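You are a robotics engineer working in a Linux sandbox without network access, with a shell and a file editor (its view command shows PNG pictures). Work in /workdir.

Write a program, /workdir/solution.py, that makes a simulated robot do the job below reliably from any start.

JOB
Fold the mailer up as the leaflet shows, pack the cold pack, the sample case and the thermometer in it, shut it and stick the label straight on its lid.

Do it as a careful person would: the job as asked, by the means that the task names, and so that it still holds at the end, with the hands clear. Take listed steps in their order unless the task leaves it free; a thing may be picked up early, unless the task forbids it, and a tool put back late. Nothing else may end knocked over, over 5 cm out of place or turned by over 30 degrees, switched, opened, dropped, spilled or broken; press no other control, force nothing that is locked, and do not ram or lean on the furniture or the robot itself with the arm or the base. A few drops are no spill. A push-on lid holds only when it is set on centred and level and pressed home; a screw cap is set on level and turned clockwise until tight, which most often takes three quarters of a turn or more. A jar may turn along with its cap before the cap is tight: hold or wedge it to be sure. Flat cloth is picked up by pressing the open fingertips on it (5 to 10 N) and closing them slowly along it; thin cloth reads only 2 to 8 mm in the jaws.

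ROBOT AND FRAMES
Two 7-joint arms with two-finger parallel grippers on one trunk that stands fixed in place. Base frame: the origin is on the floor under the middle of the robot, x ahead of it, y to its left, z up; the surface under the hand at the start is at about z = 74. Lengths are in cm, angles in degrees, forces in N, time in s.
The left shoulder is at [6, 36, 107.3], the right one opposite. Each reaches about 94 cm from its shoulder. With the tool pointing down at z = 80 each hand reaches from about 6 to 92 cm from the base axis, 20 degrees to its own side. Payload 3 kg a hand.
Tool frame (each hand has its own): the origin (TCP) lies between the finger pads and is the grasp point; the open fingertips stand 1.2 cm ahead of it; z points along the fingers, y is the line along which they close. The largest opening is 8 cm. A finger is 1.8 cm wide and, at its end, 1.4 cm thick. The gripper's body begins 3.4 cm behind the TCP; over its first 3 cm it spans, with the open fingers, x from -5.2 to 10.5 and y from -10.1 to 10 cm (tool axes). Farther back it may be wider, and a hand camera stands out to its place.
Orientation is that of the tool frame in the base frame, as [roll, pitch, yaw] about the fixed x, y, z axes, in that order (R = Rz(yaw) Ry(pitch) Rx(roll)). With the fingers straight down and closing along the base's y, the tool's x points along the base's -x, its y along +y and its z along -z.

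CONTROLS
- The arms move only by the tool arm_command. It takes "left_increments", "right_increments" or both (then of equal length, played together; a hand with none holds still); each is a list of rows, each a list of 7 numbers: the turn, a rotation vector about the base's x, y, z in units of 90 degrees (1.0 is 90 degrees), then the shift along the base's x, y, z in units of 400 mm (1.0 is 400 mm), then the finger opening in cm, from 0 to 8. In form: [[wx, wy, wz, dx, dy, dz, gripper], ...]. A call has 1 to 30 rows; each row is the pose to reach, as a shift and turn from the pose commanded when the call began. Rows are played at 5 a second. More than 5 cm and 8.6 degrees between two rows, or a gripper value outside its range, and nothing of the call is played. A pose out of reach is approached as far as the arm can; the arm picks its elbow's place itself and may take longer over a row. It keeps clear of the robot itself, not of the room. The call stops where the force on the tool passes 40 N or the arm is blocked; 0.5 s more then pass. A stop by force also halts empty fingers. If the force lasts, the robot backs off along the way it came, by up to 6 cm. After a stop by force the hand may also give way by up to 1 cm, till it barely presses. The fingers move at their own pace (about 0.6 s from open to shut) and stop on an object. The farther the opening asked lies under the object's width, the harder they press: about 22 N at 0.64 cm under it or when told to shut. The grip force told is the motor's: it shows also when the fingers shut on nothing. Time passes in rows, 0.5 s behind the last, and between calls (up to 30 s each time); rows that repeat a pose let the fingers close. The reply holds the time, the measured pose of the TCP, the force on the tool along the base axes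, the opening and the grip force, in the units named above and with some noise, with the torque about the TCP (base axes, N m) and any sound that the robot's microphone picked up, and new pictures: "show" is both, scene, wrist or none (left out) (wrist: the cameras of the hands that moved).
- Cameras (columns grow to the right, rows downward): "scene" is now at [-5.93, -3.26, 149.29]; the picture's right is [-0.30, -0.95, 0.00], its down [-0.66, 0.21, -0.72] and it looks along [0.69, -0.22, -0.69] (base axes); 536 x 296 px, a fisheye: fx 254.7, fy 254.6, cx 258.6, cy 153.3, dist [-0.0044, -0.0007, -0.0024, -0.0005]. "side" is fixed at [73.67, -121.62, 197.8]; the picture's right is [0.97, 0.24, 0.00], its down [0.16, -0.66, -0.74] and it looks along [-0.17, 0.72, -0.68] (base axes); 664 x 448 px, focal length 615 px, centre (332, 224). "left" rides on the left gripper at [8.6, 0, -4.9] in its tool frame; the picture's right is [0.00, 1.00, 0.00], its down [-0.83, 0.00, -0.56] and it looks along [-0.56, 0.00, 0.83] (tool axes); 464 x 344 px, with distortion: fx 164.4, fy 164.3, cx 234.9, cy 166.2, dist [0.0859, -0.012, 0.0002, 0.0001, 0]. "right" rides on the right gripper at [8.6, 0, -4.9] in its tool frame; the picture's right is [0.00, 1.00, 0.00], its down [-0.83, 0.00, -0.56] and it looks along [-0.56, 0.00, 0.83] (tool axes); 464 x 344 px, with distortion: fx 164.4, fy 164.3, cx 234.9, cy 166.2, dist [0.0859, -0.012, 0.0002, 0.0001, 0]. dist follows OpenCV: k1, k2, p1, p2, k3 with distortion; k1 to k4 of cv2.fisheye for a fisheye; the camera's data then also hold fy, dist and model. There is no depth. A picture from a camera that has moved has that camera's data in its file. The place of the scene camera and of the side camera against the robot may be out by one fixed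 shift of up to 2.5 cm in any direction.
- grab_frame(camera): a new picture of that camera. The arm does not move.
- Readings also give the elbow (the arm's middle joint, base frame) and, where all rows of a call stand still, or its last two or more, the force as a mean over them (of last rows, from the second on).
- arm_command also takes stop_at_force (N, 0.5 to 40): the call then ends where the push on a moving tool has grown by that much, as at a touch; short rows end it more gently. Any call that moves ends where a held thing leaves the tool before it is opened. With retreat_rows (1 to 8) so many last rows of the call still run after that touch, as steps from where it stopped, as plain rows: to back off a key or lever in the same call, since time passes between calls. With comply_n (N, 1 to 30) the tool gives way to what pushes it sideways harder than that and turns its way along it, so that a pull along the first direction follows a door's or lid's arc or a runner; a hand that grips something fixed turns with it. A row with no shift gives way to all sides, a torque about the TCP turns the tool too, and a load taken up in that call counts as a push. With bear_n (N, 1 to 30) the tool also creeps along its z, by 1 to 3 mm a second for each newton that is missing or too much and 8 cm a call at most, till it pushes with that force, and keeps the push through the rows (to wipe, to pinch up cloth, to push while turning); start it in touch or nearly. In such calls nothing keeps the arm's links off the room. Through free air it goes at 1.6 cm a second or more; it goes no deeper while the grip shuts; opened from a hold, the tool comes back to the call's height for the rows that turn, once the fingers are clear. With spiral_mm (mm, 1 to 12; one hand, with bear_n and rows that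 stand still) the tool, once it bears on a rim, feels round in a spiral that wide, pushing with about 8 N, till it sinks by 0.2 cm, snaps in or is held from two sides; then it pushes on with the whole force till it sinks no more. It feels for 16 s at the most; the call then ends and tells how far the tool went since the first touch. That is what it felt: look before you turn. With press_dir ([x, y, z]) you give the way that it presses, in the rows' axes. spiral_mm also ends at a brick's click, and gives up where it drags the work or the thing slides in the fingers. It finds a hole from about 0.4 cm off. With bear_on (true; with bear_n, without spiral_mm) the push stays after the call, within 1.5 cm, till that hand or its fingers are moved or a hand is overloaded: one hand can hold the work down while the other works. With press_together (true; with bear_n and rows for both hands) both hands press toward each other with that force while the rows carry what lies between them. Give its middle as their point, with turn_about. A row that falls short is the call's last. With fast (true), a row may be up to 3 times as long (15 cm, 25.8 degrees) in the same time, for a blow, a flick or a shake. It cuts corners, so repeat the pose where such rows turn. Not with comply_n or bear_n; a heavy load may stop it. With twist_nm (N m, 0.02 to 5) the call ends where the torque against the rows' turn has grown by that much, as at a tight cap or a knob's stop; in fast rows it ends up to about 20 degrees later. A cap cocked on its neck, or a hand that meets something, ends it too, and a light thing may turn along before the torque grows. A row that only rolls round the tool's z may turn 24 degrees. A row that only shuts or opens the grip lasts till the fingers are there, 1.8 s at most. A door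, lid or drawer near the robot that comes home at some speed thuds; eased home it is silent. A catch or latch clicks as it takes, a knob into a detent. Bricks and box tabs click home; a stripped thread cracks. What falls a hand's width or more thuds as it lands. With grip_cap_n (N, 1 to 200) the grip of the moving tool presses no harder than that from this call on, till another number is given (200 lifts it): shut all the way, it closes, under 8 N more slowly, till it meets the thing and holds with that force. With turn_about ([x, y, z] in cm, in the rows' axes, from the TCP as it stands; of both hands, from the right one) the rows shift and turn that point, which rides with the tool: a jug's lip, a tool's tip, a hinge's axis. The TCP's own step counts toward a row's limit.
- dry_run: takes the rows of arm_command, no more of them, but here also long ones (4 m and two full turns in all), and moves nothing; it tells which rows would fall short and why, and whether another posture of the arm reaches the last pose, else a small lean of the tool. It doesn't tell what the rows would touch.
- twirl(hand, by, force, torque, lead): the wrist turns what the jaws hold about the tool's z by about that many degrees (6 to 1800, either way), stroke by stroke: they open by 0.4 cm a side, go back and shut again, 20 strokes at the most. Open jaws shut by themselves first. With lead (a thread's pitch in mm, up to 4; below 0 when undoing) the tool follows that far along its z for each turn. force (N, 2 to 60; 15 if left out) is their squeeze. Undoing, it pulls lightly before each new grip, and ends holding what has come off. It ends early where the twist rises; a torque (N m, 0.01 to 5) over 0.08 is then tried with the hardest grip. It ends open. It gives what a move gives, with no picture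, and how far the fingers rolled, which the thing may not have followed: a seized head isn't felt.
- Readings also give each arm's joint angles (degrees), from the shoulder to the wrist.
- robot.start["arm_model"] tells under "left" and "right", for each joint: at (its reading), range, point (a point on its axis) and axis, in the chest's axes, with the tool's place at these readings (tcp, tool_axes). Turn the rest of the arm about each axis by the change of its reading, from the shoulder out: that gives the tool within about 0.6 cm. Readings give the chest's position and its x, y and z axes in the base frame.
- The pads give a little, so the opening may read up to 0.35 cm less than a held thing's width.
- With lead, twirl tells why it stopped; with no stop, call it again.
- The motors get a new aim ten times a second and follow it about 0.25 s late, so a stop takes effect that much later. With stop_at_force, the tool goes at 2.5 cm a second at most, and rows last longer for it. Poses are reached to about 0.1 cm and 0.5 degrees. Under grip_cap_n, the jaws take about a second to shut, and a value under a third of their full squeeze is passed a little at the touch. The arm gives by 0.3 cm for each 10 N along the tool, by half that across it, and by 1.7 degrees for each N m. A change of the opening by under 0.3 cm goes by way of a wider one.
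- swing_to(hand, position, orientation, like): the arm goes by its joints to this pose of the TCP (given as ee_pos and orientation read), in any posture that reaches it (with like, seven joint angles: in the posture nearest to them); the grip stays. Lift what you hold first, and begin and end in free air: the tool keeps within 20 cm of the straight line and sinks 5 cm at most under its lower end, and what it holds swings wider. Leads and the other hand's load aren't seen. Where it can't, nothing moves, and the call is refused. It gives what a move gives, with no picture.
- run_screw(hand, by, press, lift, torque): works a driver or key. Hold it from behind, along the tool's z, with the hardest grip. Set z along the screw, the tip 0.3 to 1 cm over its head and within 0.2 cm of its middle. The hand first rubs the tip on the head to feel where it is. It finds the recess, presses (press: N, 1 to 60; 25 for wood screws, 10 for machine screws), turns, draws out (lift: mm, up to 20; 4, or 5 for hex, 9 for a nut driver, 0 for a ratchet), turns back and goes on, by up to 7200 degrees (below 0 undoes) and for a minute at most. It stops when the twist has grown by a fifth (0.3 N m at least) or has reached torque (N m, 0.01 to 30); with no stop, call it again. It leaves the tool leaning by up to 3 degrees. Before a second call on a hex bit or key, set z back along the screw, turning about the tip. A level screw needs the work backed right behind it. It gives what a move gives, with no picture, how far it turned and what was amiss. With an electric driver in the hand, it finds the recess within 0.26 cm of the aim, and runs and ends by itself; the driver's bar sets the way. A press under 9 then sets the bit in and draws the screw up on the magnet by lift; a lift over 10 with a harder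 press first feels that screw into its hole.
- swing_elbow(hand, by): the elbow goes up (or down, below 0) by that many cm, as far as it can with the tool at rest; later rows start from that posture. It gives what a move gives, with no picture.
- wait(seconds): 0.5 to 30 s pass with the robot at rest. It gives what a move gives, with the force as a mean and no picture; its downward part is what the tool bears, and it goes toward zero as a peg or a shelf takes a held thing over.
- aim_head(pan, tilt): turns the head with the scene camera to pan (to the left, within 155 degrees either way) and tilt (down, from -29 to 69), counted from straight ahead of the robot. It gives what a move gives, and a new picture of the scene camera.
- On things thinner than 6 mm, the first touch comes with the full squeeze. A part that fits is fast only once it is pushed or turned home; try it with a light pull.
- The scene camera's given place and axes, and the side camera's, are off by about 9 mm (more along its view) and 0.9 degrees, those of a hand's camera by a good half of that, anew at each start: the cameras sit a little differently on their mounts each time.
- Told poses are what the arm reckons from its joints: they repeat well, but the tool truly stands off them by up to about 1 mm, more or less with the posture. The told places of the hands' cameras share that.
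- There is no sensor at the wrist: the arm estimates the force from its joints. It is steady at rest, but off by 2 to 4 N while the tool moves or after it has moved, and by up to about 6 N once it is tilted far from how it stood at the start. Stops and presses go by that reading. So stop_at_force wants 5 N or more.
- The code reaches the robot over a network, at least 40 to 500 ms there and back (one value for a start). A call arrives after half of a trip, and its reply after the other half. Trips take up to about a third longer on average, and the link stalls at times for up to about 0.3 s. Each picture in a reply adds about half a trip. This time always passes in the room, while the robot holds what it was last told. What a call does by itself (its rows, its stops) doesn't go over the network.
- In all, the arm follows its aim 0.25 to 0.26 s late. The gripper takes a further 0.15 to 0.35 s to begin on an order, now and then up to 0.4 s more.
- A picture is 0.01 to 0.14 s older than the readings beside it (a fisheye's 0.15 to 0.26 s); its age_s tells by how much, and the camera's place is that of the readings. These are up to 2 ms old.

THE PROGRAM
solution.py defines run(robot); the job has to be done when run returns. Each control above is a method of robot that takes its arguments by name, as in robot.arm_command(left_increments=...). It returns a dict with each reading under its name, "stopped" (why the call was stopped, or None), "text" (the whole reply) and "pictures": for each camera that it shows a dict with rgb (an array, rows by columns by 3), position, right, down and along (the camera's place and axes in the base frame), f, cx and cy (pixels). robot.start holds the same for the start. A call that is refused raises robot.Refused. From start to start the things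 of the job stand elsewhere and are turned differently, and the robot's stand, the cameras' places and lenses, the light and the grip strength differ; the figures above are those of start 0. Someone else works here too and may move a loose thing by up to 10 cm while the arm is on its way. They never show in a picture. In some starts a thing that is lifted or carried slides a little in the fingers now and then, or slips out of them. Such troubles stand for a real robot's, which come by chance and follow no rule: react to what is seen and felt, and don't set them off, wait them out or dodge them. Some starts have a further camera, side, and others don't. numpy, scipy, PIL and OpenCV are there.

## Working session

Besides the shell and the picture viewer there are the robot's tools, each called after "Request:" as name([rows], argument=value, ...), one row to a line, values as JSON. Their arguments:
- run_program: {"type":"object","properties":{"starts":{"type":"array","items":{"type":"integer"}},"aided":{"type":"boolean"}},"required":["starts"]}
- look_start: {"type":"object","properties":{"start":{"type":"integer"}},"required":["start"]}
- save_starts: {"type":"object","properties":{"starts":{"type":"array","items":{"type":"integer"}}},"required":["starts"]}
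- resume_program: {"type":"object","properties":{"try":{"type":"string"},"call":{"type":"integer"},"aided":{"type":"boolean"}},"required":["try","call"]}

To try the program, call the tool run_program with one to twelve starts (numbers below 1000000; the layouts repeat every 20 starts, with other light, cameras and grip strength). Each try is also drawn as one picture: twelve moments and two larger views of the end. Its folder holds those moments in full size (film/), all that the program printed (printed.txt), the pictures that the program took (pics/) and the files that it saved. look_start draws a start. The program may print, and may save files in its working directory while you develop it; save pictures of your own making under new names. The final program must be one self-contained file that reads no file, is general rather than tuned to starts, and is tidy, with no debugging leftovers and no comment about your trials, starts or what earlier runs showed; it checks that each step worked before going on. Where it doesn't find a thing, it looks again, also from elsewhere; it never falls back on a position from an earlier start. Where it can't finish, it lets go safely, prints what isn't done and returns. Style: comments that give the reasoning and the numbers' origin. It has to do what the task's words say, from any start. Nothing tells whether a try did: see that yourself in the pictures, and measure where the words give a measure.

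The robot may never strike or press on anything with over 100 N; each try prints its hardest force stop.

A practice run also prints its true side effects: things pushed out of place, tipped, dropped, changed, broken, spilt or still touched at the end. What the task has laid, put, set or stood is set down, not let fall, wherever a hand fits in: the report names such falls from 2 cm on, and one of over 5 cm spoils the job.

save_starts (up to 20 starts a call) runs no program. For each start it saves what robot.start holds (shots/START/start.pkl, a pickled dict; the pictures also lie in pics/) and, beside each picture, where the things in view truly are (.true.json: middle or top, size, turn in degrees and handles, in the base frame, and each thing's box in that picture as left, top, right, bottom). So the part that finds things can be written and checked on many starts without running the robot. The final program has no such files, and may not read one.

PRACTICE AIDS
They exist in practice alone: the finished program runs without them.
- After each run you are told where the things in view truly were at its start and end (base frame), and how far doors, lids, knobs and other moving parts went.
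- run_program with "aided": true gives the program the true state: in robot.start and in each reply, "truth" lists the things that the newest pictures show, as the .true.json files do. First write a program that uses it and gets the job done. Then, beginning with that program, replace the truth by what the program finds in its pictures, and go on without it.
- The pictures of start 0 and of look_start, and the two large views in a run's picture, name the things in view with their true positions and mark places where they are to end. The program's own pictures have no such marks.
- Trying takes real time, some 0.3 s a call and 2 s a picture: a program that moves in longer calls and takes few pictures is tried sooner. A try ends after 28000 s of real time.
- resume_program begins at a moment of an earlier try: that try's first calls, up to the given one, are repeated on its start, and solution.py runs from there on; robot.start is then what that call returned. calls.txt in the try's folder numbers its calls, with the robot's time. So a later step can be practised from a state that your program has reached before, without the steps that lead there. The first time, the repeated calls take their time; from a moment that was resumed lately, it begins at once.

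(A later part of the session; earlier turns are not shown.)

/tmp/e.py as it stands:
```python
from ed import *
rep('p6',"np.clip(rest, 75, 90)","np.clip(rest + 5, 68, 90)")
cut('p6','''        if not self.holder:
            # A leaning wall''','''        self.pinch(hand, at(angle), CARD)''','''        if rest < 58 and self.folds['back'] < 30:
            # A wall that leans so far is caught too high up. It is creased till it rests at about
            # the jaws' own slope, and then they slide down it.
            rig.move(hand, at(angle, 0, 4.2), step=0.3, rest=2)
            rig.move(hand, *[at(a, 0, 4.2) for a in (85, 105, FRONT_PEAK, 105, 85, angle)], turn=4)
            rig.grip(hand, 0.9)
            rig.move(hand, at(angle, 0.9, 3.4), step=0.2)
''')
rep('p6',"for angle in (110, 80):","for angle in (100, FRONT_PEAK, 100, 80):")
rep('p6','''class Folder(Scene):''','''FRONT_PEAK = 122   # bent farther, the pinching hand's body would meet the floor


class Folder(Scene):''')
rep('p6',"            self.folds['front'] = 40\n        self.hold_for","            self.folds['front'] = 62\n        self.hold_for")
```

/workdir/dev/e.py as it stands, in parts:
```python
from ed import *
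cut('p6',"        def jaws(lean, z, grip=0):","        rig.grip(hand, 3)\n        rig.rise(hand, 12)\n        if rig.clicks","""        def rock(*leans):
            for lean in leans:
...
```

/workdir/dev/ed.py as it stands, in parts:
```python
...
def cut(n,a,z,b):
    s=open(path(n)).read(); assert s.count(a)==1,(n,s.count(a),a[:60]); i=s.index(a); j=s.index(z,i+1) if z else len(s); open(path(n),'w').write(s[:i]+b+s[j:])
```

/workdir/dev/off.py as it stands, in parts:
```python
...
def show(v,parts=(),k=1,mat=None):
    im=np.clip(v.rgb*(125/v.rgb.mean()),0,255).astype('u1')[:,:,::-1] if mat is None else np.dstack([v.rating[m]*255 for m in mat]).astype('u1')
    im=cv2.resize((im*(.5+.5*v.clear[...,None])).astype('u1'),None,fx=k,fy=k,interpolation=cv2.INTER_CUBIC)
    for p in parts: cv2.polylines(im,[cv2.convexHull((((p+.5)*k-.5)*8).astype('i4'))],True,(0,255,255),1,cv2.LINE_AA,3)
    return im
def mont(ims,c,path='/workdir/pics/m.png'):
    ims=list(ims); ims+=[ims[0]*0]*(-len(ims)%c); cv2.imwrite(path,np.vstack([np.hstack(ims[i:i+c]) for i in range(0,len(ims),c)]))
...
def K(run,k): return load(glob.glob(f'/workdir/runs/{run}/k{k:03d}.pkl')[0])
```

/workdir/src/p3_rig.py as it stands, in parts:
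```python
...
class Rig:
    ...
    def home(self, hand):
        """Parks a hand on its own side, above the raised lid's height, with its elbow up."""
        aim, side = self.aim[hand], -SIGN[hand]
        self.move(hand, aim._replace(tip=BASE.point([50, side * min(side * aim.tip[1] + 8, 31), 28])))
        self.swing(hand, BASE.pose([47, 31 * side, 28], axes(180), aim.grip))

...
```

```bash
cd /workdir/src; cat p7_pack.py p8_run.py dbg.py x.py; cat ../dev/mk.py; cat ../dev/e.py | tail -70
```

```text
# ------------------------------------------------------------------ packing, shutting, labelling

# Per item: the fingertips' height over its foot when it is gripped; in the box its u, the hand's
# lean (which lifts the hand's body over the nearer side wall) and the fingertips' height.
STOWAGE = {'cold pack': (0.45, 4.6, 11, 1.9), 'sample case': (0.45, -4.6, -11, 1.9),
           'thermometer': (0.55, 0, 0, 2.55)}
HAND_RADIUS = 11.5


class Packer(Folder):
    """Does the rest of the job."""

    def grasp(self, name):
        """The left hand's pose across an item's width, and how near the wall its body comes."""
        options = []
        for camera in (90, -90):
            pose = self.items[name].pose(STOWAGE[name][0] * Z, axes(camera), ITEMS[name][0] + 1.8)
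            gap = self.wall - (pose.tip + np.concatenate(hand_shape(0)) @ pose.R.T)[:, 1].max()
            options.append((self.rig.posture('left', pose)[1] + 80 * (gap < 1), pose, gap))
        return min(options, key=lambda option: option[0])[1:]

    def free_spot(self, name, room=99):
        """The nearest spot for an item that the left hand can reach and get its fingers round."""
        for other, frame in self.items.items():
            if other != name:
                room = np.minimum(room, distance_to(GRID, frame, footprint(other)))
        usable = (self.table_top(7) & (GRID_Y < self.wall - HAND_RADIUS - 1) & (GRID_Y > 18)
                  & (abs(GRID_X - 52) < 20))
        cost = (10 * np.maximum(0, np.hypot(*ITEMS[name][:2]) / 2 + 2 - room)
                + np.linalg.norm(GRID - self.items[name].origin, axis=-1))
        return GRID[usable][cost[usable].argmin()]

    def reach_item(self, name, hover):
        """Brings the left hand over an item, turning it clear of the wall, and looks again."""
        rig, item = self.rig, self.items[name]
        if np.linalg.norm(turn_between(rig.aim['left'].R, hover.R)) > 15:
            self.leave_wall(16)
            tip = [max(hover.tip[0], 38), min(hover.tip[1], self.wall - 17), TABLE_Z + 16]
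            rig.swing('left', hover._replace(tip=np.array(tip)))
        rig.move('left', hover._replace(grip=8), rest=2)
        self.see_item(name, rig.look('left'))
        return apart(item, self.items[name], 180) < 3

    def leave_wall(self, height):
        self.rig.rise('left', height)
        self.rig.shift('left', Y * min(0, self.wall - 17 - self.rig.aim['left'].tip[1]))

    def pull_from_wall(self, name):
        """The hand's body doesn't fit over this item: draws it out under the fingertips."""
        item, R = self.items[name], axes(-90, -90, 20)
        if self.reach_item(name, Pose(item.point(9 * Z), R, 8)):
            item, spot = self.items[name], self.free_spot(name)
            self.rig.press('left', Pose(item.point((ITEMS[name][2] + 0.7) * Z), R, 0), 3)
            self.rig.shift('left', spot - item.origin, step=0.3)
            self.rig.rise('left', 9)
            self.items[name] = Frame(*spot[:2], item.yaw)

    def pick(self, name):
        for _ in range(6):
            pose, gap = self.grasp(name)
            if gap < 1:
                self.pull_from_wall(name)
            elif self.reach_item(name, pose._replace(tip=pose.tip + 9 * Z)):
                pose, gap = self.grasp(name)
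                if gap > 0.3 and np.linalg.norm(turn_between(self.rig.aim['left'].R, pose.R)) < 20:
                    self.rig.move('left', pose._replace(tip=pose.tip + 3 * Z), pose, step=1.5)
                    self.rig.grip('left', 0)
                    return self.feel_item(name)
        raise Failed(f'the hand does not get at the {name}')

    def feel_item(self, name):
        if abs(self.rig.opening('left') - ITEMS[name][0]) > 0.5:
            raise Failed(f'the {name} is not in the fingers')

    def make_way(self):
        """Sets aside the items that lie where the blank is going to be turned and folded."""
        place = self.box.place()
        room = distance_to(GRID, self.box, [rect(-5, 5, -16, 0)])
        for step in ('back wall', 'left flap', 'right ears', 'left roll'):
            for place in [place] + self.way(place, step):
                room = np.minimum(room, distance_to(GRID, Frame(*place), FLAT if step == 'back wall' else FLAPS))
        for name in sorted(self.items, key=lambda name: -self.items[name].origin[1]):
            if room[distance_to(GRID, self.items[name], footprint(name)) < 0.5].min() < 1:
                self.pick(name)
                item, spot = self.items[name], self.free_spot(name, room)
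                for by in (3 * Z, spot - item.origin, -2 * Z):   # just over the other items
                    self.rig.shift('left', by, step=1.5)
                self.feel_item(name)
                self.rig.touch('left', 0.95)
                self.rig.grip('left', ITEMS[name][0] + 1.5)
                self.items[name] = Frame(*spot[:2], item.yaw)
                self.leave_wall(12)
        self.rig.home('left')

    def in_box(self, name):
        """Looks down into the box for an item."""
        view = self.rig.look_at('left', self.box.point([0, 0, 2]), self.box.yaw - 90, 22, 34)
        inside = distance_to(GRID, self.box, [rect(-9.5, 9.5, -6, 6)]) < 0
        return (from_above([view], name, 2) * inside).sum() > 0.4 * ITEMS[name][0] * ITEMS[name][1]

    def pack(self, name):
        rig, (_, u, lean, z) = self.rig, STOWAGE[name]
        self.watch('right')
        self.find_item(name)
        if distance_to(self.items[name].origin, self.box, [rect(-9, 9, -5, 5)]) > 0:
            self.pick(name)
            R = axes(-90, 180, lean)
            self.leave_wall(10)
            for spot in ([-28, -4, 10], [u, -1, 10]):   # it turns at the first, clear of the lid's wing
                self.feel_item(name)
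                box = self.approach('left', lambda box: box.pose(spot, R))
            self.feel_item(name)
            rig.move('left', box.pose([u, 0.4, 9], R), box.pose([u, 0.4, z + 2.4], R), step=1.5)
            rig.touch('left', 2.4, 8)
            rig.grip('left', ITEMS[name][0] + 0.45)
            rig.draw_back('left', 9)
            rig.move('left', box.pose([-8, -6, 22], axes(-90), 8))
            if not self.in_box(name):
                raise Failed(f'the {name} is not in the box')
        del self.items[name]

    def take_side(self, hand):
        if self.holder != hand:
            self.let_go()
            self.watch(hand)
            box = self.approach(hand, lambda box: side_pose(box, hand, 4, 7))
            self.rig.move(hand, side_pose(box, hand, 4, 4), side_pose(box, hand, 3))
            self.pinch(hand, side_pose(box, hand), 3 * CARD)
        self.carry(self.way(self.box.place(), 'box'))
        self.watch(OTHER[hand])

    def fold_wing(self, hand):
        """Pushes a wing round and pinches it nearly flat on the lid; it then stays square."""
        self.take_side(OTHER[hand])
        rig, box = self.rig, self.box
        aside = wing_pose(box, hand, 0, -4, 3)
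        aside = aside._replace(tip=aside.tip + 6 * Z)
        rig.swing(hand, aside._replace(tip=aside.tip - 7 * box.R[:, 1]))
        rig.move(hand, aside, wing_pose(box, hand, 0, 1.2, 3), wing_pose(box, hand, 0, 1.2))
        rig.move(hand, *[wing_pose(box, hand, a) for a in (15, 30, 50, 70, 90, 110, 130, 155)], step=0.6)
        rig.move(hand, lid_edge_pose(box, hand, 6.3, -0.45, 1.05), rest=3)
        rig.move(hand, *[wing_pose(box, hand, a) for a in (155, 130, 110, 91)],
                 wing_pose(box, hand, 90, 0, 2), step=0.6)
        rig.move(hand, aside._replace(tip=aside.tip - 7 * box.R[:, 1]))
        self.folds[hand + ' wing'] = 90
        self.check(hand, **{hand + '_wing': 75})

    def fold_tuck(self):
        """Creases the tuck far enough for a finger to get behind it."""
        self.take_side('left')
        rig, box = self.rig, self.box
        rig.move('right', tuck_pinch_pose(box, 90, 0, 6, 9), tuck_pinch_pose(box, 90, 0, 6))
        if abs(rig.grip('right', 0) - CARD) > 0.2:
            raise Failed('the fingers have missed the tuck')
        rig.move('right', *[tuck_pinch_pose(box, *angles) for angles in
                            ((92, 15), (98, 35), (105, 55), (112, 72), (95, 35))], turn=4)
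        rig.grip('right', 3)
        rig.draw_back('right', 6)
        self.folds['tuck'] = 32
        self.check('right', tuck=22)

    def shut_lid(self):
        """One finger on the tuck brings the lid down and steers the tuck in behind the front wall."""
        rig = self.rig
        if self.folds['lid'] < 15:
            self.take_side('right')
            self.let_go()
        self.watch('left')
        box = self.approach('left', lambda box: box.pose([0, 9, 28], axes(180)))
        if self.crowding(box.place(), [rect(-11, 11, 0, 16)]) > 1.5:
            raise Failed('there is no room for a hand behind the box')

        def steer(*stages):   # a lid that is partly down already is taken from where it is
            rig.move('left', *[tuck_push_pose(box, min(lid, 95 - self.folds['lid']), max(tuck, self.folds['tuck']), *gap)
                               for lid, tuck, *gap in stages], step=0.6, turn=4)

        def backstop(u, v, z):   # the right hand keeps the box from sliding away under that push
            return box.pose([u, 7.55 + v, 5.3 + z], axes(90, 90, 28), 8)
        steer((95, 33, 1), (95, 38), (93, 52), (90, 68), (87, 86), (82, 97), (72, 106), (56, 110))
        rig.swing('right', backstop(26, 2, 14))
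        rig.move('right', backstop(0, 2.5, 3), backstop(0, 1.5, 0))
        rig.move('right', backstop(0, 0, 0), step=0.5)
        steer((46, 112), (36, 112), (27, 112), (22, 109), (19, 105))
        # The tuck is in. The fingers go down before the wall, so that the hand's body shuts the lid.
        rig.move('left', *[box.pose([0, -10.2, z], rot(X, 5) @ axes(180, 180, lean))
                           for z, lean in ((6.5, 20), (2.6, 0))], step=0.4, turn=3)
        rig.touch('left', 1.8, 12)
        rig.rise('left', 16)
        rig.move('right', backstop(0, 2.5, 3), backstop(26, 2, 14))
        self.folds.update(lid=90, tuck=89, back=90)
        self.check('left', lid=84, tuck=75)

    def stick_label(self):
        """Peels the label by its free end, rolls it down from its far end, and presses it on."""
        rig, tilt = self.rig, 42
        self.watch('left')
        self.see_label()

        def hand_on(frame, v, z, turn, grip=0):
            return frame.pose([0, v, z], rot(X, 90 - tilt) @ axes(180 * (turn > 0), 0, turn), grip)

        def on_lid(box):   # as in the leaflet: upright, a little right of the middle
            return Frame(*box.point(1.5 * X)[:2], box.yaw, TABLE_Z + LID_TOP)

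        def astride(back, grip, up=0):
            return hand_on(self.label, -2.35 - back * cosd(tilt), back * sind(tilt) + up, turn, grip)
        # The fingers come from a corner, since the arm can't get straight before the feeder.
        turn = min((45, -45, 60, -60), key=lambda turn: abs(turn) + sum(
            rig.posture('right', hand_on(frame, -3.5, 1, turn))[1] for frame in (self.label, on_lid(self.box))))
        rig.swing('right', astride(6, 5, 8))
        rig.move('right', astride(4, 5), astride(1.2, 5), step=1)
        rig.move('right', astride(1.2, 2.5, 0.2), rest=3)
        rig.move('right', astride(1.2, 0, 0.6), rest=3)
        rig.move('right', *[hand_on(self.label, v, z, turn) for v, z in
                            ((-3.25, 1.8), (-2.95, 2.8), (-2.45, 4.8), (-2.25, 7.8))], step=0.3)
        rig.rise('right', 18)
        lid = on_lid(self.approach('right', lambda box: hand_on(on_lid(box), -1, 9, turn)))
        rig.move('right', *[hand_on(lid, v, z, turn) for v, z in
                            ((-1, 6.3), (-2.15, 5), (-2.95, 3.6), (-3.3, 2.5), (-3.35, 1.8))], step=0.3)
        rig.move('right', hand_on(lid, -2.95, 2.25, turn, 1.2), rest=3)
        rig.move('right', hand_on(lid, -7, 2.25, turn, 1.2), step=0.2)
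        rig.rise('right', 18)
        rig.swing('right', lid.pose([0, 3, 10], axes(-90)))
        for v in (3.6, 1.2, -1.2, -3.6):
            rig.press('right', lid.pose([0, v, 0.7], axes(-90), 2), 4)
            rig.rise('right', 9)
        view = rig.look_at('right', lid.origin, lid.yaw - 90, 25, 26)
        label, share = fit_block(view, 'paper', LABEL, lid, 4)
        if share < 0.6 or abs(wrap(label.yaw - lid.yaw, 180)) > 8:
            raise Failed('the label does not lie straight on the lid')

    def back_off(self):
        """Takes both hands off whatever they touch and parks them."""
        rig = self.rig
        self.let_go()
        for hand in sorted(HANDS, key=lambda hand: -rig.pose(hand).tip[2]):
            rig.sync(hand)
            if rig.aim[hand].tip[2] < TABLE_Z + 24:
                if rig.opening(hand) > rig.aim[hand].grip + 0.1:
                    rig.grip(hand, min(8, rig.opening(hand) + 1.5))
                rig.draw_back(hand, 7)
                rig.rise(hand, 24)
            rig.home(hand)


def run(robot):
    job = Packer(Rig(robot))
    for name, step, *args in steps(job):
        for _ in range(TRIES):
            try:
                step(*args)
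                break
            except (Failed, robot.Refused) as why:
                if _ < TRIES - 1: job.back_off()
        else:
            return


def steps(job):
    return [('find the things', job.survey),
            ('make room for the blank', job.make_way),
            ('fold the front wall', job.lift_front_wall),
            ('fold the back wall', job.fold_back_wall),
            ('fold the left ears', job.fold_left_ears),
            ('raise the left flap', job.raise_left_flap),
            ('bend the right ears', job.bend_right_ears),
            ('lock the left side', job.lock_left_side),
            ('fold the right ears', job.fold_right_ears),
            ('raise the right flap', job.raise_right_flap),
            ('lock the right side', job.lock_right_side),
            *[(f'pack the {name}', job.pack, name) for name in ITEMS],
            ('fold the right wing', job.fold_wing, 'right'),
            ('fold the tuck', job.fold_tuck),
            ('fold the left wing', job.fold_wing, 'left'),
            ('shut the lid', job.shut_lid),
            ('stick the label on', job.stick_label),
            ('take the hands away', job.back_off)]


# ---- development only ----
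import pickle, traceback, builtins, time, base64
def log(*a):
    with open('log.txt','a') as f: f.write(' '.join(map(str,a))+'\n')
def print(*a): log('PRINT',*a)
def fm(a,n=1): return ','.join(f'{x:.{n}f}' for x in np.ravel(a))
TRUTH={}; NEW={}; COUNT=[0,0]; JOB=[]
def short(n): return ''.join(w[0] for w in n.split()).upper()
def tname(n):
    w=n.split()[-1]
    return 'mailer '+{'front':'front wall','back':'back wall','tuck':'tuck flap'}.get(n, n.replace('outer','outer wall').replace('inner','inner wall').replace('top','wall top').replace('wing','lid wing'))
class Spy:
    def __init__(s,r):
        s.r=r; s.start=dict(r.start); s.Refused=r.Refused; s.note(r.start)
        s.start.setdefault('arm_model',AM)
    def note(s,r):
        if r.get('truth'):
            NEW.clear(); NEW.update({t['name']:t for t in r['truth']}); TRUTH.update(NEW)
    def __getattr__(s,n):
        def f(**k):
            COUNT[1]+=1
            r=getattr(s.r,n)(**k); s.note(r)
            if n!='grab_frame':
                extra=[l for l in r['text'].split('\n') if not l.startswith(('clock','left_','right_','chest','head pan','left joints allow','right joints allow','stops so far')) and 'as was asked' not in l]
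                fr=[f for f in traceback.extract_stack() if f.name in vars(Packer) or f.name in vars(Folder) or f.name in vars(Scene)]
                at=' '.join(f'{f.name}:{f.lineno}' for f in fr[-2:])
                if extra: log('   TEXT',COUNT[1],at,' | '.join(extra)[:170])
                if r['left_elbow'][1]>41.5: log('   ELBOW',COUNT[1],at,fm(r['left_elbow'],0))
                F=[np.linalg.norm(r[h+'_contact_force']) for h in HANDS]
                with open('trace.txt','a') as f: f.write(f"{COUNT[1]} {at} "+' '.join(f"{h[0]}:{fm(r[h+'_ee_pos'],2)} f{fm(r[h+'_contact_force'],0)} o{r[h+'_opening']} q{fm(np.array(r[h+'_joint angles'])[2:],0)}" for h in HANDS)+'\n')
            return r
        return f
_init=Rig.__init__
Rig.__init__=lambda s,r:_init(s,Spy(r))
def state(j): return {**{k:(v.place().tolist()+[v.origin[2]] if isinstance(v,Frame) else v) for k,v in vars(j).items() if k not in('rig','items')},'items':{n:f.place() for n,f in j.items.items()},'mount':j.rig.mount,'cast':j.rig.cast,'aim':{h:tuple(p) for h,p in j.rig.aim.items()},'count':list(COUNT)}
_sinit=Folder.__init__
def sinit(s,rig):
    _sinit(s,rig); JOB.append(s)
    if RESUME:
        d=pickle.loads(base64.b64decode(RESUME)); COUNT[:]=d.pop('count')
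        rig.mount,rig.cast=d.pop('mount'),d.pop('cast'); rig.aim={h:Pose(*p) for h,p in d.pop('aim').items()}
        s.items={n:Frame(*p) for n,p in d.pop('items').items()}; s.box=Frame(*d.pop('box')); s.label=Frame(*d.pop('label')); vars(s).update(d)
Folder.__init__=sinit
_look=Rig.look
def look(s,hand):
    NEW.clear(); v=_look(s,hand); COUNT[0]+=1
    r=dict(s.reading); r.update(truth=list(NEW.values()),mount=s.mount,cast=s.cast,hand=hand,state=state(JOB[0]),pictures={hand:r['pictures'][hand]})
    pickle.dump(r,open(f'k{COUNT[0]:03d}.pkl','wb'))
    return v
Rig.look=look
def err(F,n,period=360):
    if n not in NEW: return fm(F.place())
    t=NEW[n]; return fm(F.place(),0)+' err '+fm([*(F.origin[:2]-t['centre'][:2]),wrap(F.yaw-t['yaw'],period)])
_fit=Scene.fit_box; SH=[0]
def fit(s,*a):
    r=_fit(s,*a); SH[0]=max(SH[0],r[1]); return r
Scene.fit_box=fit
_see=Scene.see_box; LAST={}
def see(s,view,*unsure):
    SH[0]=0; ok=_see(s,view,*unsure); out=[]
    for n,a in s.folds.items():
        t=NEW.get(tname(n),{}).get('now')
        if n in unsure or (t is not None and (abs(t-LAST.get(n,0))>4)): out.append(f'{short(n)}={a:.0f}'+('' if t is None else f'/{t:.0f}')); LAST[n]=t or 0
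    log(f'  k{COUNT[0]}{view.hand[0]} {SH[0]:.2f}',err(s.box,'mailer'),*out); return ok
Scene.see_box=see
_fb=fit_block
def fit_block(view,m,*a):
    F,sh=_fb(view,m,*a); log(f'  k{COUNT[0]} {m} {sh:.2f}',err(F,'label' if m=='paper' else [n for n in ITEMS if ITEMS[n]==a[0]][0],180)); return F,sh
_steps=steps
def steps(job):
    def wrapped(i,name,step):
        def f(*a):
            log(f'== {i} {name} call {COUNT[1]} t={job.rig.reading["clock"]:.0f}')
            if i: pickle.dump(state(job),open(f'state{i}_{COUNT[1]}.pkl','wb'))
            try: step(*a)
            except Exception as e:
                log('FAIL',repr(e)[:200],*[f'{f.name}:{f.lineno}' for f in traceback.extract_tb(e.__traceback__)[1:]])
                for c in ('side','scene','left','right'):
                    try: cv2.imwrite(f'fail{COUNT[1]}_{c}.png',job.rig.robot.grab_frame(camera=c)['pictures'][c]['rgb'][:,:,::-1])
                    except Exception: pass
                log('  truth',*[f"{short(n)[1:]}={t['now']:.0f}" for n,t in sorted(TRUTH.items()) if abs(t.get('now',0))>2],TRUTH.get('mailer',{}).get('centre'),TRUTH.get('mailer',{}).get('yaw'))
                raise
            if not i: log('  table',job.edge,job.leaflet,job.wall,job.leaflet_end,'label',fm(job.label.place()),'mount',fm(job.rig.mount['left']),fm(job.rig.mount['right']))
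        return f
    return [(n,wrapped(i,n,s),*a) for i,(n,s,*a) in enumerate(_steps(job))][FIRST:LAST_STEP+1]
def peek(tag,cams=('side','scene'),pat=''):
    r=JOB[0].rig.robot; seen={}
    for c in cams:
        try: cv2.imwrite(f'peek{COUNT[1]}_{c}.png',r.grab_frame(camera=c)['pictures'][c]['rgb'][:,:,::-1]); seen.update(NEW)
        except Exception: pass
    log('  peek',COUNT[1],tag,*[f"{short(n)[1:]}={t['now']:.1f}" for n,t in sorted(seen.items()) if abs(t.get('now',0))>2 and pat in n],seen.get('mailer',{}).get('centre'))
_m=Rig.move
def move(s,hand,*a,**k):
    _m(s,hand,*a,**k)
    if any(f.name=='roll_flap' for f in traceback.extract_stack()):
        b=JOB[0].box; p=s.pose(hand); z=b.R.T@p.R[:,2]; seen={}
        for c in ('side','scene','left','right'):
            try: s.robot.grab_frame(camera=c); seen.update(NEW)
            except Exception: pass
        sd='right' if JOB[0].holder else 'left'
        log(f'  p {hand[0]} lean{np.degrees(np.arcsin(-z[0]*SIGN[hand])):.0f} o{s.opening(hand)} fz{s.force("left")[2]:.0f},{s.force("right")[2]:.0f}',*[f"{seen.get(tname(n),{}).get('now',0):.1f}" for n in ('front','back',sd+' outer',sd+' top',sd+' inner')],fm(b.local(seen['mailer']['centre'])) if 'mailer' in seen else '')
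Rig.move=move
#!/usr/bin/env python3
"""mk.py [last_step] [state file]: dev build"""
import os,sys,glob,base64,re
last=int(sys.argv[1]) if len(sys.argv)>1 else 99; res=None; first=0
if len(sys.argv)>2:
    f=sorted(glob.glob(sys.argv[2]))[0]; res=base64.b64encode(open(f,'rb').read()).decode(); first,call=map(int,re.search(r'state(\d+)_(\d+)',f).groups()); print('resume',f,'call',call)
src=''.join(open(f).read() for f in sorted(glob.glob('/workdir/src/p[0-9]*.py'))+['/workdir/src/am.py','/workdir/src/dbg.py']+['/workdir/src/x.py']*bool(os.environ.get('X')))
open('/workdir/solution.py','w').write(src+f'TRIES={os.environ.get("T",1)}; FIRST={first}; LAST_STEP={last}; RESUME={res!r}\n')
compile(src,'s','exec')
        def steer(*stages):   # a lid that is partly down already is taken from where it is
            rig.move('left', *[tuck_push_pose(box, min(lid, 95 - self.folds['lid']), max(tuck, self.folds['tuck']), *gap)
                               for lid, tuck, *gap in stages], step=0.6, turn=4)

        def backstop(u, v, z):   # the right hand keeps the box from sliding away under that push
            return box.pose([u, 7.55 + v, 5.3 + z], axes(90, 90, 28), 8)
        steer((95, 33, 1), (95, 38), (93, 52), (90, 68), (87, 86), (82, 97), (72, 106), (56, 110))
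        rig.swing('right', backstop(26, 2, 14))
        rig.move('right', backstop(0, 2.5, 3), backstop(0, 1.5, 0))
        rig.move('right', backstop(0, 0, 0), step=0.5)
        steer((46, 112), (36, 112), (27, 112), (22, 109), (19, 105))
        # The tuck is in. The fingers go down before the wall, so that the hand's body shuts the lid.
        rig.move('left', *[box.pose([0, -10.2, z], rot(X, 5) @ axes(180, 180, lean))
                           for z, lean in ((6.5, 20), (2.6, 0))], step=0.4, turn=3)
        rig.touch('left', 1.8, 12)
        rig.rise('left', 16)
        rig.move('right', backstop(0, 2.5, 3), backstop(26, 2, 14))
        self.folds.update(lid=90, tuck=89, back=90)
        self.check('left', lid=84, tuck=75)

""")
# recovery
cut('p7',"    def back_off",None,'''    def back_off(self):
        """Takes both hands off whatever they touch and parks them, as far as that can be done."""
        rig = self.rig
        for hand in sorted(HANDS, key=lambda hand: (hand == self.holder, -rig.pose(hand).tip[2])):
            with suppress(Failed, rig.robot.Refused):
                rig.sync(hand)
                if hand == self.holder:
                    self.let_go()
                elif rig.aim[hand].tip[2] < TABLE_Z + 22:
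                    if rig.opening(hand) > 0.15:
                        rig.grip(hand, min(8, rig.opening(hand) + 3))
                    rig.draw_back(hand, 7)
                rig.rise(hand, 22)
                rig.home(hand)
''')
cut('p8',"def run(robot):","def steps",'''def run(robot):
    job = Packer(Rig(robot))
    todo = steps(job)
    while todo:
        name, step, *args = todo[0]
        for _ in range(TRIES):
            try:
                step(*args)
                break
            except (Failed, robot.Refused) as why:
                print(f'Could not {name}: {why}.')
                job.back_off()
        else:
            print('Not done: ' + ', '.join(name for name, *_ in todo) + '.')
            return
        del todo[0]


''')
cut('p4',"    def see_box","    def crowding",'''    def see_box(self, view, *unsure):
        fits = [self.fit_box(view, self.box.place(), unsure)]
        if fits[0][1] < 0.92:   # someone may have moved it, or creases may have sprung back
            moved = search(view, 'card', mailer_shape(self.folds), around(self.box.place(), 10, 5, (-25, 0, 25)))
            creased = [name for name in self.folds if name in unsure or self.folds[name] > 20]
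            fits += [self.fit_box(view, *guess) for guess in
                     ((moved, unsure), (self.box.place(), 2 * creased), (moved, 2 * creased))]
        best = max(share for _, share in fits)
        if best > 0.85:   # the earlier fits assume less, so they go first if they are about as good
            values = next(values for values, share in fits if share > best - 0.02)
            self.box, self.folds = Frame(*values[:3]), dict(zip(self.folds, values[3:]))
        return best > 0.85

''')
```

```bash
cd /workdir/dev; python - <<'E'
s=open('e.py').read()
i=s.index('# recovery')
s="from ed import *\n"+s[i:].replace("""cut('p7',"    def back_off",None,""","""cut('p8',"    def back_off","def run",""").replace("""                rig.home(hand)
''')
cut('p8',"def run""","""                rig.home(hand)


''')
cut('p8',"def run""")
open('e.py','w').write(s)
E
python e.py; cat ed.py; cat ../src/p8_run.py | head -40; cat lg.sh tr.sh; ls ../runs | tail -6
```

```text
"""ed.rep(file, old, new) / ed.cut(file, start, end, new) with checks"""
import glob
def path(n): return glob.glob(f'/workdir/src/{n}*.py')[0]
def rep(n,a,b):
    s=open(path(n)).read(); assert s.count(a)==1,(n,s.count(a),a[:60]); open(path(n),'w').write(s.replace(a,b))
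def cut(n,a,z,b):
    s=open(path(n)).read(); assert s.count(a)==1,(n,s.count(a),a[:60]); i=s.index(a); j=s.index(z,i+1) if z else len(s); open(path(n),'w').write(s[:i]+b+s[j:])

    def back_off(self):
        """Takes both hands off whatever they touch and parks them, as far as that can be done."""
        rig = self.rig
        for hand in sorted(HANDS, key=lambda hand: (hand == self.holder, -rig.pose(hand).tip[2])):
            with suppress(Failed, rig.robot.Refused):
                rig.sync(hand)
                if hand == self.holder:
                    self.let_go()
                elif rig.aim[hand].tip[2] < TABLE_Z + 22:
                    if rig.opening(hand) > 0.15:
                        rig.grip(hand, min(8, rig.opening(hand) + 3))
                    rig.draw_back(hand, 7)
                rig.rise(hand, 22)
                rig.home(hand)


def run(robot):
    job = Packer(Rig(robot))
    todo = steps(job)
    while todo:
        name, step, *args = todo[0]
        for _ in range(TRIES):
            try:
                step(*args)
                break
            except (Failed, robot.Refused) as why:
                print(f'Could not {name}: {why}.')
                job.back_off()
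        else:
            print('Not done: ' + ', '.join(name for name, *_ in todo) + '.')
            return
        del todo[0]


def steps(job):
    return [('find the things', job.survey),
            ('make room for the blank', job.make_way),
            ('fold the front wall', job.lift_front_wall),
            ('fold the back wall', job.fold_back_wall),
#!/bin/bash
# lg.sh [grep -v pattern]: logs of the newest call
cd /workdir; n=$(ls runs | tail -1 | cut -d_ -f1); for d in runs/${n}_*; do echo "## $d"; grep -vE "${1:-^$}" $d/log.txt | cut -c1-${W:-210}; done; date +%T
#!/bin/bash
# tr.sh start from to [q]: trace lines of newest call's run for that start
cd /workdir; d=$(ls -d runs/*_start$1* | tail -1); awk -v a=$2 -v b=$3 '$1>=a && $1<=b' $d/trace.txt | sed -E 's/[a-z_]+:([0-9]+) /@\1 /g' | { if [ -z "$4" ]; then sed -E 's/ q[-0-9,]+//g'; else cat; fi; }
064_start22
065_start22
066_start20
066_start24
066_start25
066_start29
```

```bash
cd /workdir/runs; sed -n '/== 11/,$p' 066_start24/log.txt | cut -c1-200 | head -120
```

```text
== 11 pack the cold pack call 283 t=561
  k36r 0.99 47,1,-90 err -0.1,0.0,-0.2
  k37 item 1.00 61,26,26 err 0.1,-0.1,0.1
  k38 item 0.86 61,26,26 err 0.0,0.2,-0.3
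  k39r 0.99 47,1,-90 err -0.1,0.0,0.0 RO=87/90 RT=83/79
  k40r 0.99 47,1,-90 err -0.1,0.0,0.1
  k41r 0.99 47,1,-90 err -0.1,0.0,0.1
  k42r 1.00 47,1,-90 err -0.1,0.0,0.2 RBE=90/90 RI=97/100
FAIL Failed('the cold pack is not in the box') pack:1382
  truth BW=85 FW=88 LBE=90 LFE=90 LIW=99 LOW=90 LWT=80 RBE=90 RFE=90 RIW=100 ROW=90 RWT=79 [47.0, 0.9, 74.1] -90.0
== 11 pack the cold pack call 323 t=617
  k44r 0.99 47,1,-90 err -0.2,-0.0,0.0
  k45 item 0.88 47,-4,-93 err -0.0,-0.4,-3.2
== 12 pack the sample case call 327 t=622
  k46r 0.99 47,1,-90 err -0.2,-0.0,0.1
  k47 item 1.00 43,44,-89 err 0.0,-0.1,-0.4
  k48 item 1.00 43,44,-89 err -0.0,0.1,-0.2
  k49 item 0.96 48,40,-89 err 0.0,-0.1,-0.3
  k50r 0.99 47,1,-90 err -0.2,-0.0,0.1
  k51r 0.99 47,1,-90 err -0.2,-0.0,0.1
  k52r 0.99 47,1,-90 err -0.2,-0.0,0.1
  k53r 0.95 47,1,-90 err -0.1,0.0,0.1
== 13 pack the thermometer call 370 t=695
  k55r 1.00 47,1,-90 err -0.2,0.0,-0.1
  k56 item 0.83 49,5,86 err 9.9,-28.3,-57.6
== 14 fold the right wing call 374 t=700
  k57l 0.96 47,1,-90 err -0.1,0.0,-0.2
  k58r 0.99 47,1,-90 err -0.2,-0.0,-0.1
  k59r 0.99 47,1,-90 err -0.1,-0.0,-0.3
  k60r 1.00 47,1,-90 err -0.1,0.1,-0.5
  k61r 0.99 47,1,-90 err -0.1,0.1,-0.4 B=87/88 RW=91/90
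== 15 fold the tuck call 396 t=738
  k62r 0.99 47,1,-90 err -0.1,0.1,-0.4
  k63r 0.99 47,1,-91 err -0.1,0.1,-0.5 B=85/84 T=31 LBE=87/90
== 16 fold the left wing call 405 t=756
  k64r 0.99 47,1,-90 err -0.1,0.1,-0.4 T=32/30
  k65l 0.95 47,1,-90 err -0.2,0.1,-0.3
  k66l 0.96 47,1,-90 err -0.1,0.1,-0.1
  k67l 0.96 47,1,-90 err -0.0,0.1,0.0
  k68l 1.00 47,1,-90 err -0.1,0.0,0.1 B=87/88 LW=91/87
== 17 shut the lid call 431 t=801
  k69l 0.99 47,1,-90 err -0.1,0.1,0.1
  k70l 0.99 47,1,-90 err -0.1,0.1,-0.0
  k71r 0.99 47,1,-90 err -0.2,0.0,-0.2
  k72r 1.00 47,1,-90 err -0.2,0.0,-0.2
  k73l 1.00 47,1,-90 err 0.1,0.1,-0.2 L=88 T=89
== 18 stick the label on call 457 t=858
  k74l 1.00 47,1,-90 err 0.1,0.1,-0.2
  k75 paper 0.96 57,-38,-79 err 0.1,0.1,0.6
  k76l 1.00 47,1,-90 err 0.1,0.1,-0.1 F=85/84 L=87/92 T=89/87
   TEXT 471 stick_label:1480 approach:972 right hand out of reach, approached as far as the arm can: row 9 (row 9: the arm would meet the other arm; short by 1.7 cm and 0.0 degrees)
FAIL Failed('a pose is out of reach') stick_label:1480 approach:972 move:518 together:509
  truth BW=89 FW=84 LBE=90 LFE=90 LIW=99 LLW=89 LOW=90 LWT=80 L=92 RBE=90 RFE=90 RIW=100 RLW=90 ROW=90 RWT=79 TF=87 [46.9, 0.9, 74.1] -90.0
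== 18 stick the label on call 483 t=902
  k77l 1.00 47,1,-90 err 0.1,0.1,-0.1
  k78 paper 0.96 55,-33,-38 err -0.1,0.1,0.6
   TEXT 489 stick_label:1474 stopped in row 13 (right hand): the force on the tool passed its limit at 48 N (the readings are from after the stop); the commanded pose is now the measured one
FAIL Failed('the arm stopped: stopped in row 13 (right hand): the force on the tool passed its limit at 48 N (the readings are from after the stop); the commanded pose is now the measured one') stick_
  truth BW=89 FW=84 LBE=90 LFE=90 LIW=99 LLW=89 LOW=90 LWT=80 L=92 RBE=90 RFE=90 RIW=100 RLW=90 ROW=90 RWT=79 TF=87 [46.9, 0.9, 74.1] -90.0
```

```bash
cd /workdir/dev; cat off.py; cat > v.py <<'E'
from off import *
ims=[]
for k in (43,45,54,56,75,78):
    v=K('066_start24',k); ims.append(np.clip(v.rgb,0,255).astype(np.uint8))
mont(ims,3,'/tmp/a.png')
E
python v.py
```

```text
"""offline helpers"""
import sys,pickle,glob,os,time
open('/tmp/all.py','w').write(''.join(open(f).read() for f in sorted(glob.glob('/workdir/src/p[0-9]*.py')))); exec(compile(open('/tmp/all.py').read(),'/tmp/all.py','exec'))
exec(open('/workdir/src/am.py').read())
def fm(a,n=1): return ','.join(f'{x:.{n}f}' for x in np.ravel(a))
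class Dummy: pass
def load(path,mount=None,cast=None):
    r=pickle.load(open(path,'rb')); d=Dummy(); r.setdefault('arm_model',AM); d.start=r; g=Rig(d)
    g.mount=mount or r.get('mount',g.mount); g.cast=cast or r.get('cast',g.cast)
    v=View(r['pictures'][r['hand']],r['hand'],g); v.T={t['name']:t for t in r['truth']}; v.rig=g; v.r=r
    return v
def tf(v,n='mailer',z=74): t=v.T[n]; return Frame(*t['centre'][:2],t['yaw'],z)
def show(v,parts=(),k=1,mat=None):
    im=np.clip(v.rgb*(125/v.rgb.mean()),0,255).astype('u1')[:,:,::-1] if mat is None else np.dstack([v.rating[m]*255 for m in mat]).astype('u1')
    im=cv2.resize((im*(.5+.5*v.clear[...,None])).astype('u1'),None,fx=k,fy=k,interpolation=cv2.INTER_CUBIC)
    for p in parts: cv2.polylines(im,[cv2.convexHull((((p+.5)*k-.5)*8).astype('i4'))],True,(0,255,255),1,cv2.LINE_AA,3)
    return im
def mont(ims,c,path='/workdir/pics/m.png'):
    ims=list(ims); ims+=[ims[0]*0]*(-len(ims)%c); cv2.imwrite(path,np.vstack([np.hstack(ims[i:i+c]) for i in range(0,len(ims),c)]))
def job(v):
    d=dict(v.r['state']); j=Packer(v.rig)
    for k in('count','mount','cast','aim'): d.pop(k)
    j.items={n:Frame(*p) for n,p in d.pop('items').items()}
    for k in('box','label'): d[k]=d[k] and Frame(*d[k])
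    vars(j).update(d); return j
def K(run,k): return load(glob.glob(f'/workdir/runs/{run}/k{k:03d}.pkl')[0])
```

```bash
cd /workdir/dev; cat > v.py <<'E'
from off import *
ims=[]
for k in (43,45,54,56,75,78):
    v=K('066_start24',k); ims.append(show(v))
mont(ims,3)
E
python v.py
```

```text
(no output)
```

View /workdir/pics/m.png

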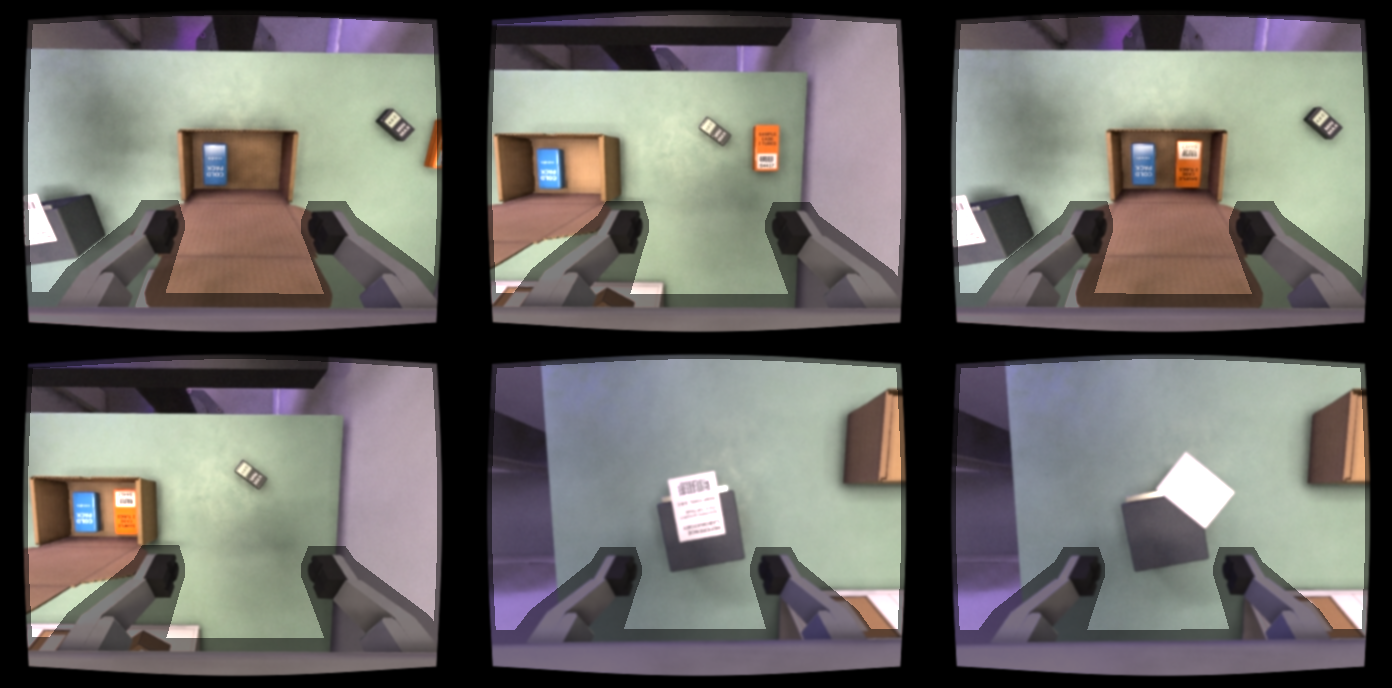

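```bash
cd /workdir/runs; for s in 29 25 20; do echo "## $s"; sed -n '/== 2 /,$p' 066_start$s/log.txt | cut -c1-230 | head -48; done
```

```text
## 29
== 2 fold the front wall call 36 t=68
  k11l 0.99 52,-3,275 err -0.1,-0.3,-0.3
  k12l 0.99 52,-3,275 err -0.1,-0.2,-0.3
   TEXT 81 lift_front_wall:1105 stopped in row 5 (left hand): the force on the tool passed its limit at 40 N (the readings are from after the stop); the commanded pose is now the measured one
  k13l 0.99 52,-3,277 err -0.1,-0.1,-0.3 F=6/1
FAIL Failed('the front panel stands at 6 degrees only') lift_front_wall:1112 check:965
  truth [52.2, -2.7, 74.2] -83.0
== 2 fold the front wall call 121 t=216
  k14l 0.99 52,-3,277 err -0.1,-0.2,-0.3
  k15l 0.99 52,-3,277 err -0.1,-0.2,-0.3
  k16l 1.00 52,-3,279 err -0.0,-0.2,0.1 F=46/43
== 3 fold the back wall call 181 t=331
  k17l 1.00 52,-3,279 err -0.1,-0.2,0.1
  k18l 1.00 52,-3,279 err -0.1,-0.2,0.1
  k19l 1.00 48,-3,-90 err -0.1,-0.2,-0.2 F=69/67
  k20l 1.00 48,-3,-90 err -0.0,-0.2,-0.3 F=80/79 B=57/56
== 4 fold the left ears call 218 t=412
  k21l 1.00 48,-3,-90 err -0.0,-0.2,-0.3
   ELBOW 227 fold_left_ears:1222 fold_ears:1159 29,42,130
   TEXT 228 fold_left_ears:1222 fold_ears:1161 left hand out of reach, approached as far as the arm can: row 2 (row 2: joint 5, 6 at its end (1 is at the shoulder); short by 1.1 cm and 3.0 degrees)
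FAIL Failed('a pose is out of reach') fold_left_ears:1222 fold_ears:1161 move:518 together:509
  truth BW=48 FW=69 LBE=87 LFE=89 [48.1, -2.9, 74.1] -90.0
   TEXT 238 back_off:1506 right hand out of reach, approached as far as the arm can: row 2 (row 2: joint 6, 7 at its end (1 is at the shoulder); short by 2.3 cm and 0.0 degrees)
## 25
== 2 fold the front wall call 82 t=124
  k15l 0.99 37,-2,275 err -0.1,-0.2,0.4
  k16l 0.99 37,-2,275 err -0.0,-0.2,0.4
  k17l 0.99 37,-2,279 err -0.1,-0.2,0.7 F=40/42
== 3 fold the back wall call 144 t=224
  k18l 0.99 37,-2,279 err -0.1,-0.3,0.7
  k19l 0.99 37,-2,279 err -0.1,-0.2,0.7
  k20l 0.99 42,-0,-89 err -0.1,-0.1,1.0 F=67/68
  k21l 0.96 42,-0,-89 err 0.0,-0.1,0.9 F=81/80 B=54/54
== 4 fold the left ears call 181 t=295
  k22l 0.95 48,0,-89 err -0.0,-0.0,1.1
   ELBOW 194 fold_left_ears:1222 fold_ears:1161 9,42,139
  k23l 0.96 48,0,-90 err -0.1,0.0,0.8 F=71/70 B=59/61 LFE=90/87 LBE=90
== 5 raise the left flap call 197 t=332
  k24l 0.96 48,0,-90 err -0.1,0.0,0.9
  k25l 0.93 48,0,-89 err 0.0,0.2,1.3 F=80/80 B=55/53 LO=44
== 6 bend the right ears call 208 t=353
  k26r 0.93 48,16,-90 err 0.1,0.0,-0.4 LBE=90/57 LO=44/42
  k27r 0.95 48,16,-91 err -0.1,0.1,0.2 F=70/70 B=58/58 LO=44/35 RFE=67/63 RBE=67
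== 7 lock the left side call 232 t=404
  k28r 0.95 48,0,-91 err -0.1,-0.0,0.2
  k29l 0.98 48,0,-91 err -0.0,0.1,1.4 F=62/61 B=91/92 LO=3 RBE=67/69
FAIL Failed('the front panel stands at 62 degrees only') lock_left_side:1243 check:965
  truth BW=92 FW=61 LBE=55 LFE=87 LLW=3 RBE=69 RFE=60 [48.5, 0.3, 74.2] -92.0
== 7 lock the left side call 258 t=446
  k30r 0.63 48,0,-91 err -0.0,0.1,1.4 LO=3/12
  k31r 0.62 48,0,-91 err -0.0,0.1,1.4 B=91/63
  k32r 0.88 49,0,-93 err 0.4,-0.1,-1.2
  k33r 0.94 49,0,-93 err 0.3,-0.0,-0.7
  k34r 0.93 49,0,-94 err 0.1,-0.1,-1.0 F=67/68
  k35l 0.95 50,1,-92 err -0.0,0.1,1.4 F=60/61 B=97/92 LO=-0 RFE=66/56
FAIL Failed('the front panel stands at 60 degrees only') lock_left_side:1243 check:965
  truth BW=92 FW=61 LBE=54 LFE=87 LLW=3 RBE=66 RFE=56 [49.7, 0.4, 74.1] -93.0
## 20
== 2 fold the front wall call 50 t=76
  k12r 1.00 50,5,162 err -0.1,0.1,0.0
  k13r 1.00 50,5,162 err -0.1,0.1,-0.0
  k14r 1.00 50,4,163 err -0.0,0.0,0.1 F=40/41
== 3 fold the back wall call 89 t=144
FAIL Refused('it found no way there; nothing moved') fold_back_wall:1124 hold_for:1038 take_front:991 swing:562 f:1565 call:67 _answer:53
  truth FW=41 [49.7, 4.2, 74.1] 163.0
== 3 fold the back wall call 100 t=151
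FAIL Refused('it found no way there; nothing moved') fold_back_wall:1124 hold_for:1038 take_front:991 swing:562 f:1565 call:67 _answer:53
  truth FW=41 [49.7, 4.2, 74.1] 163.0
```

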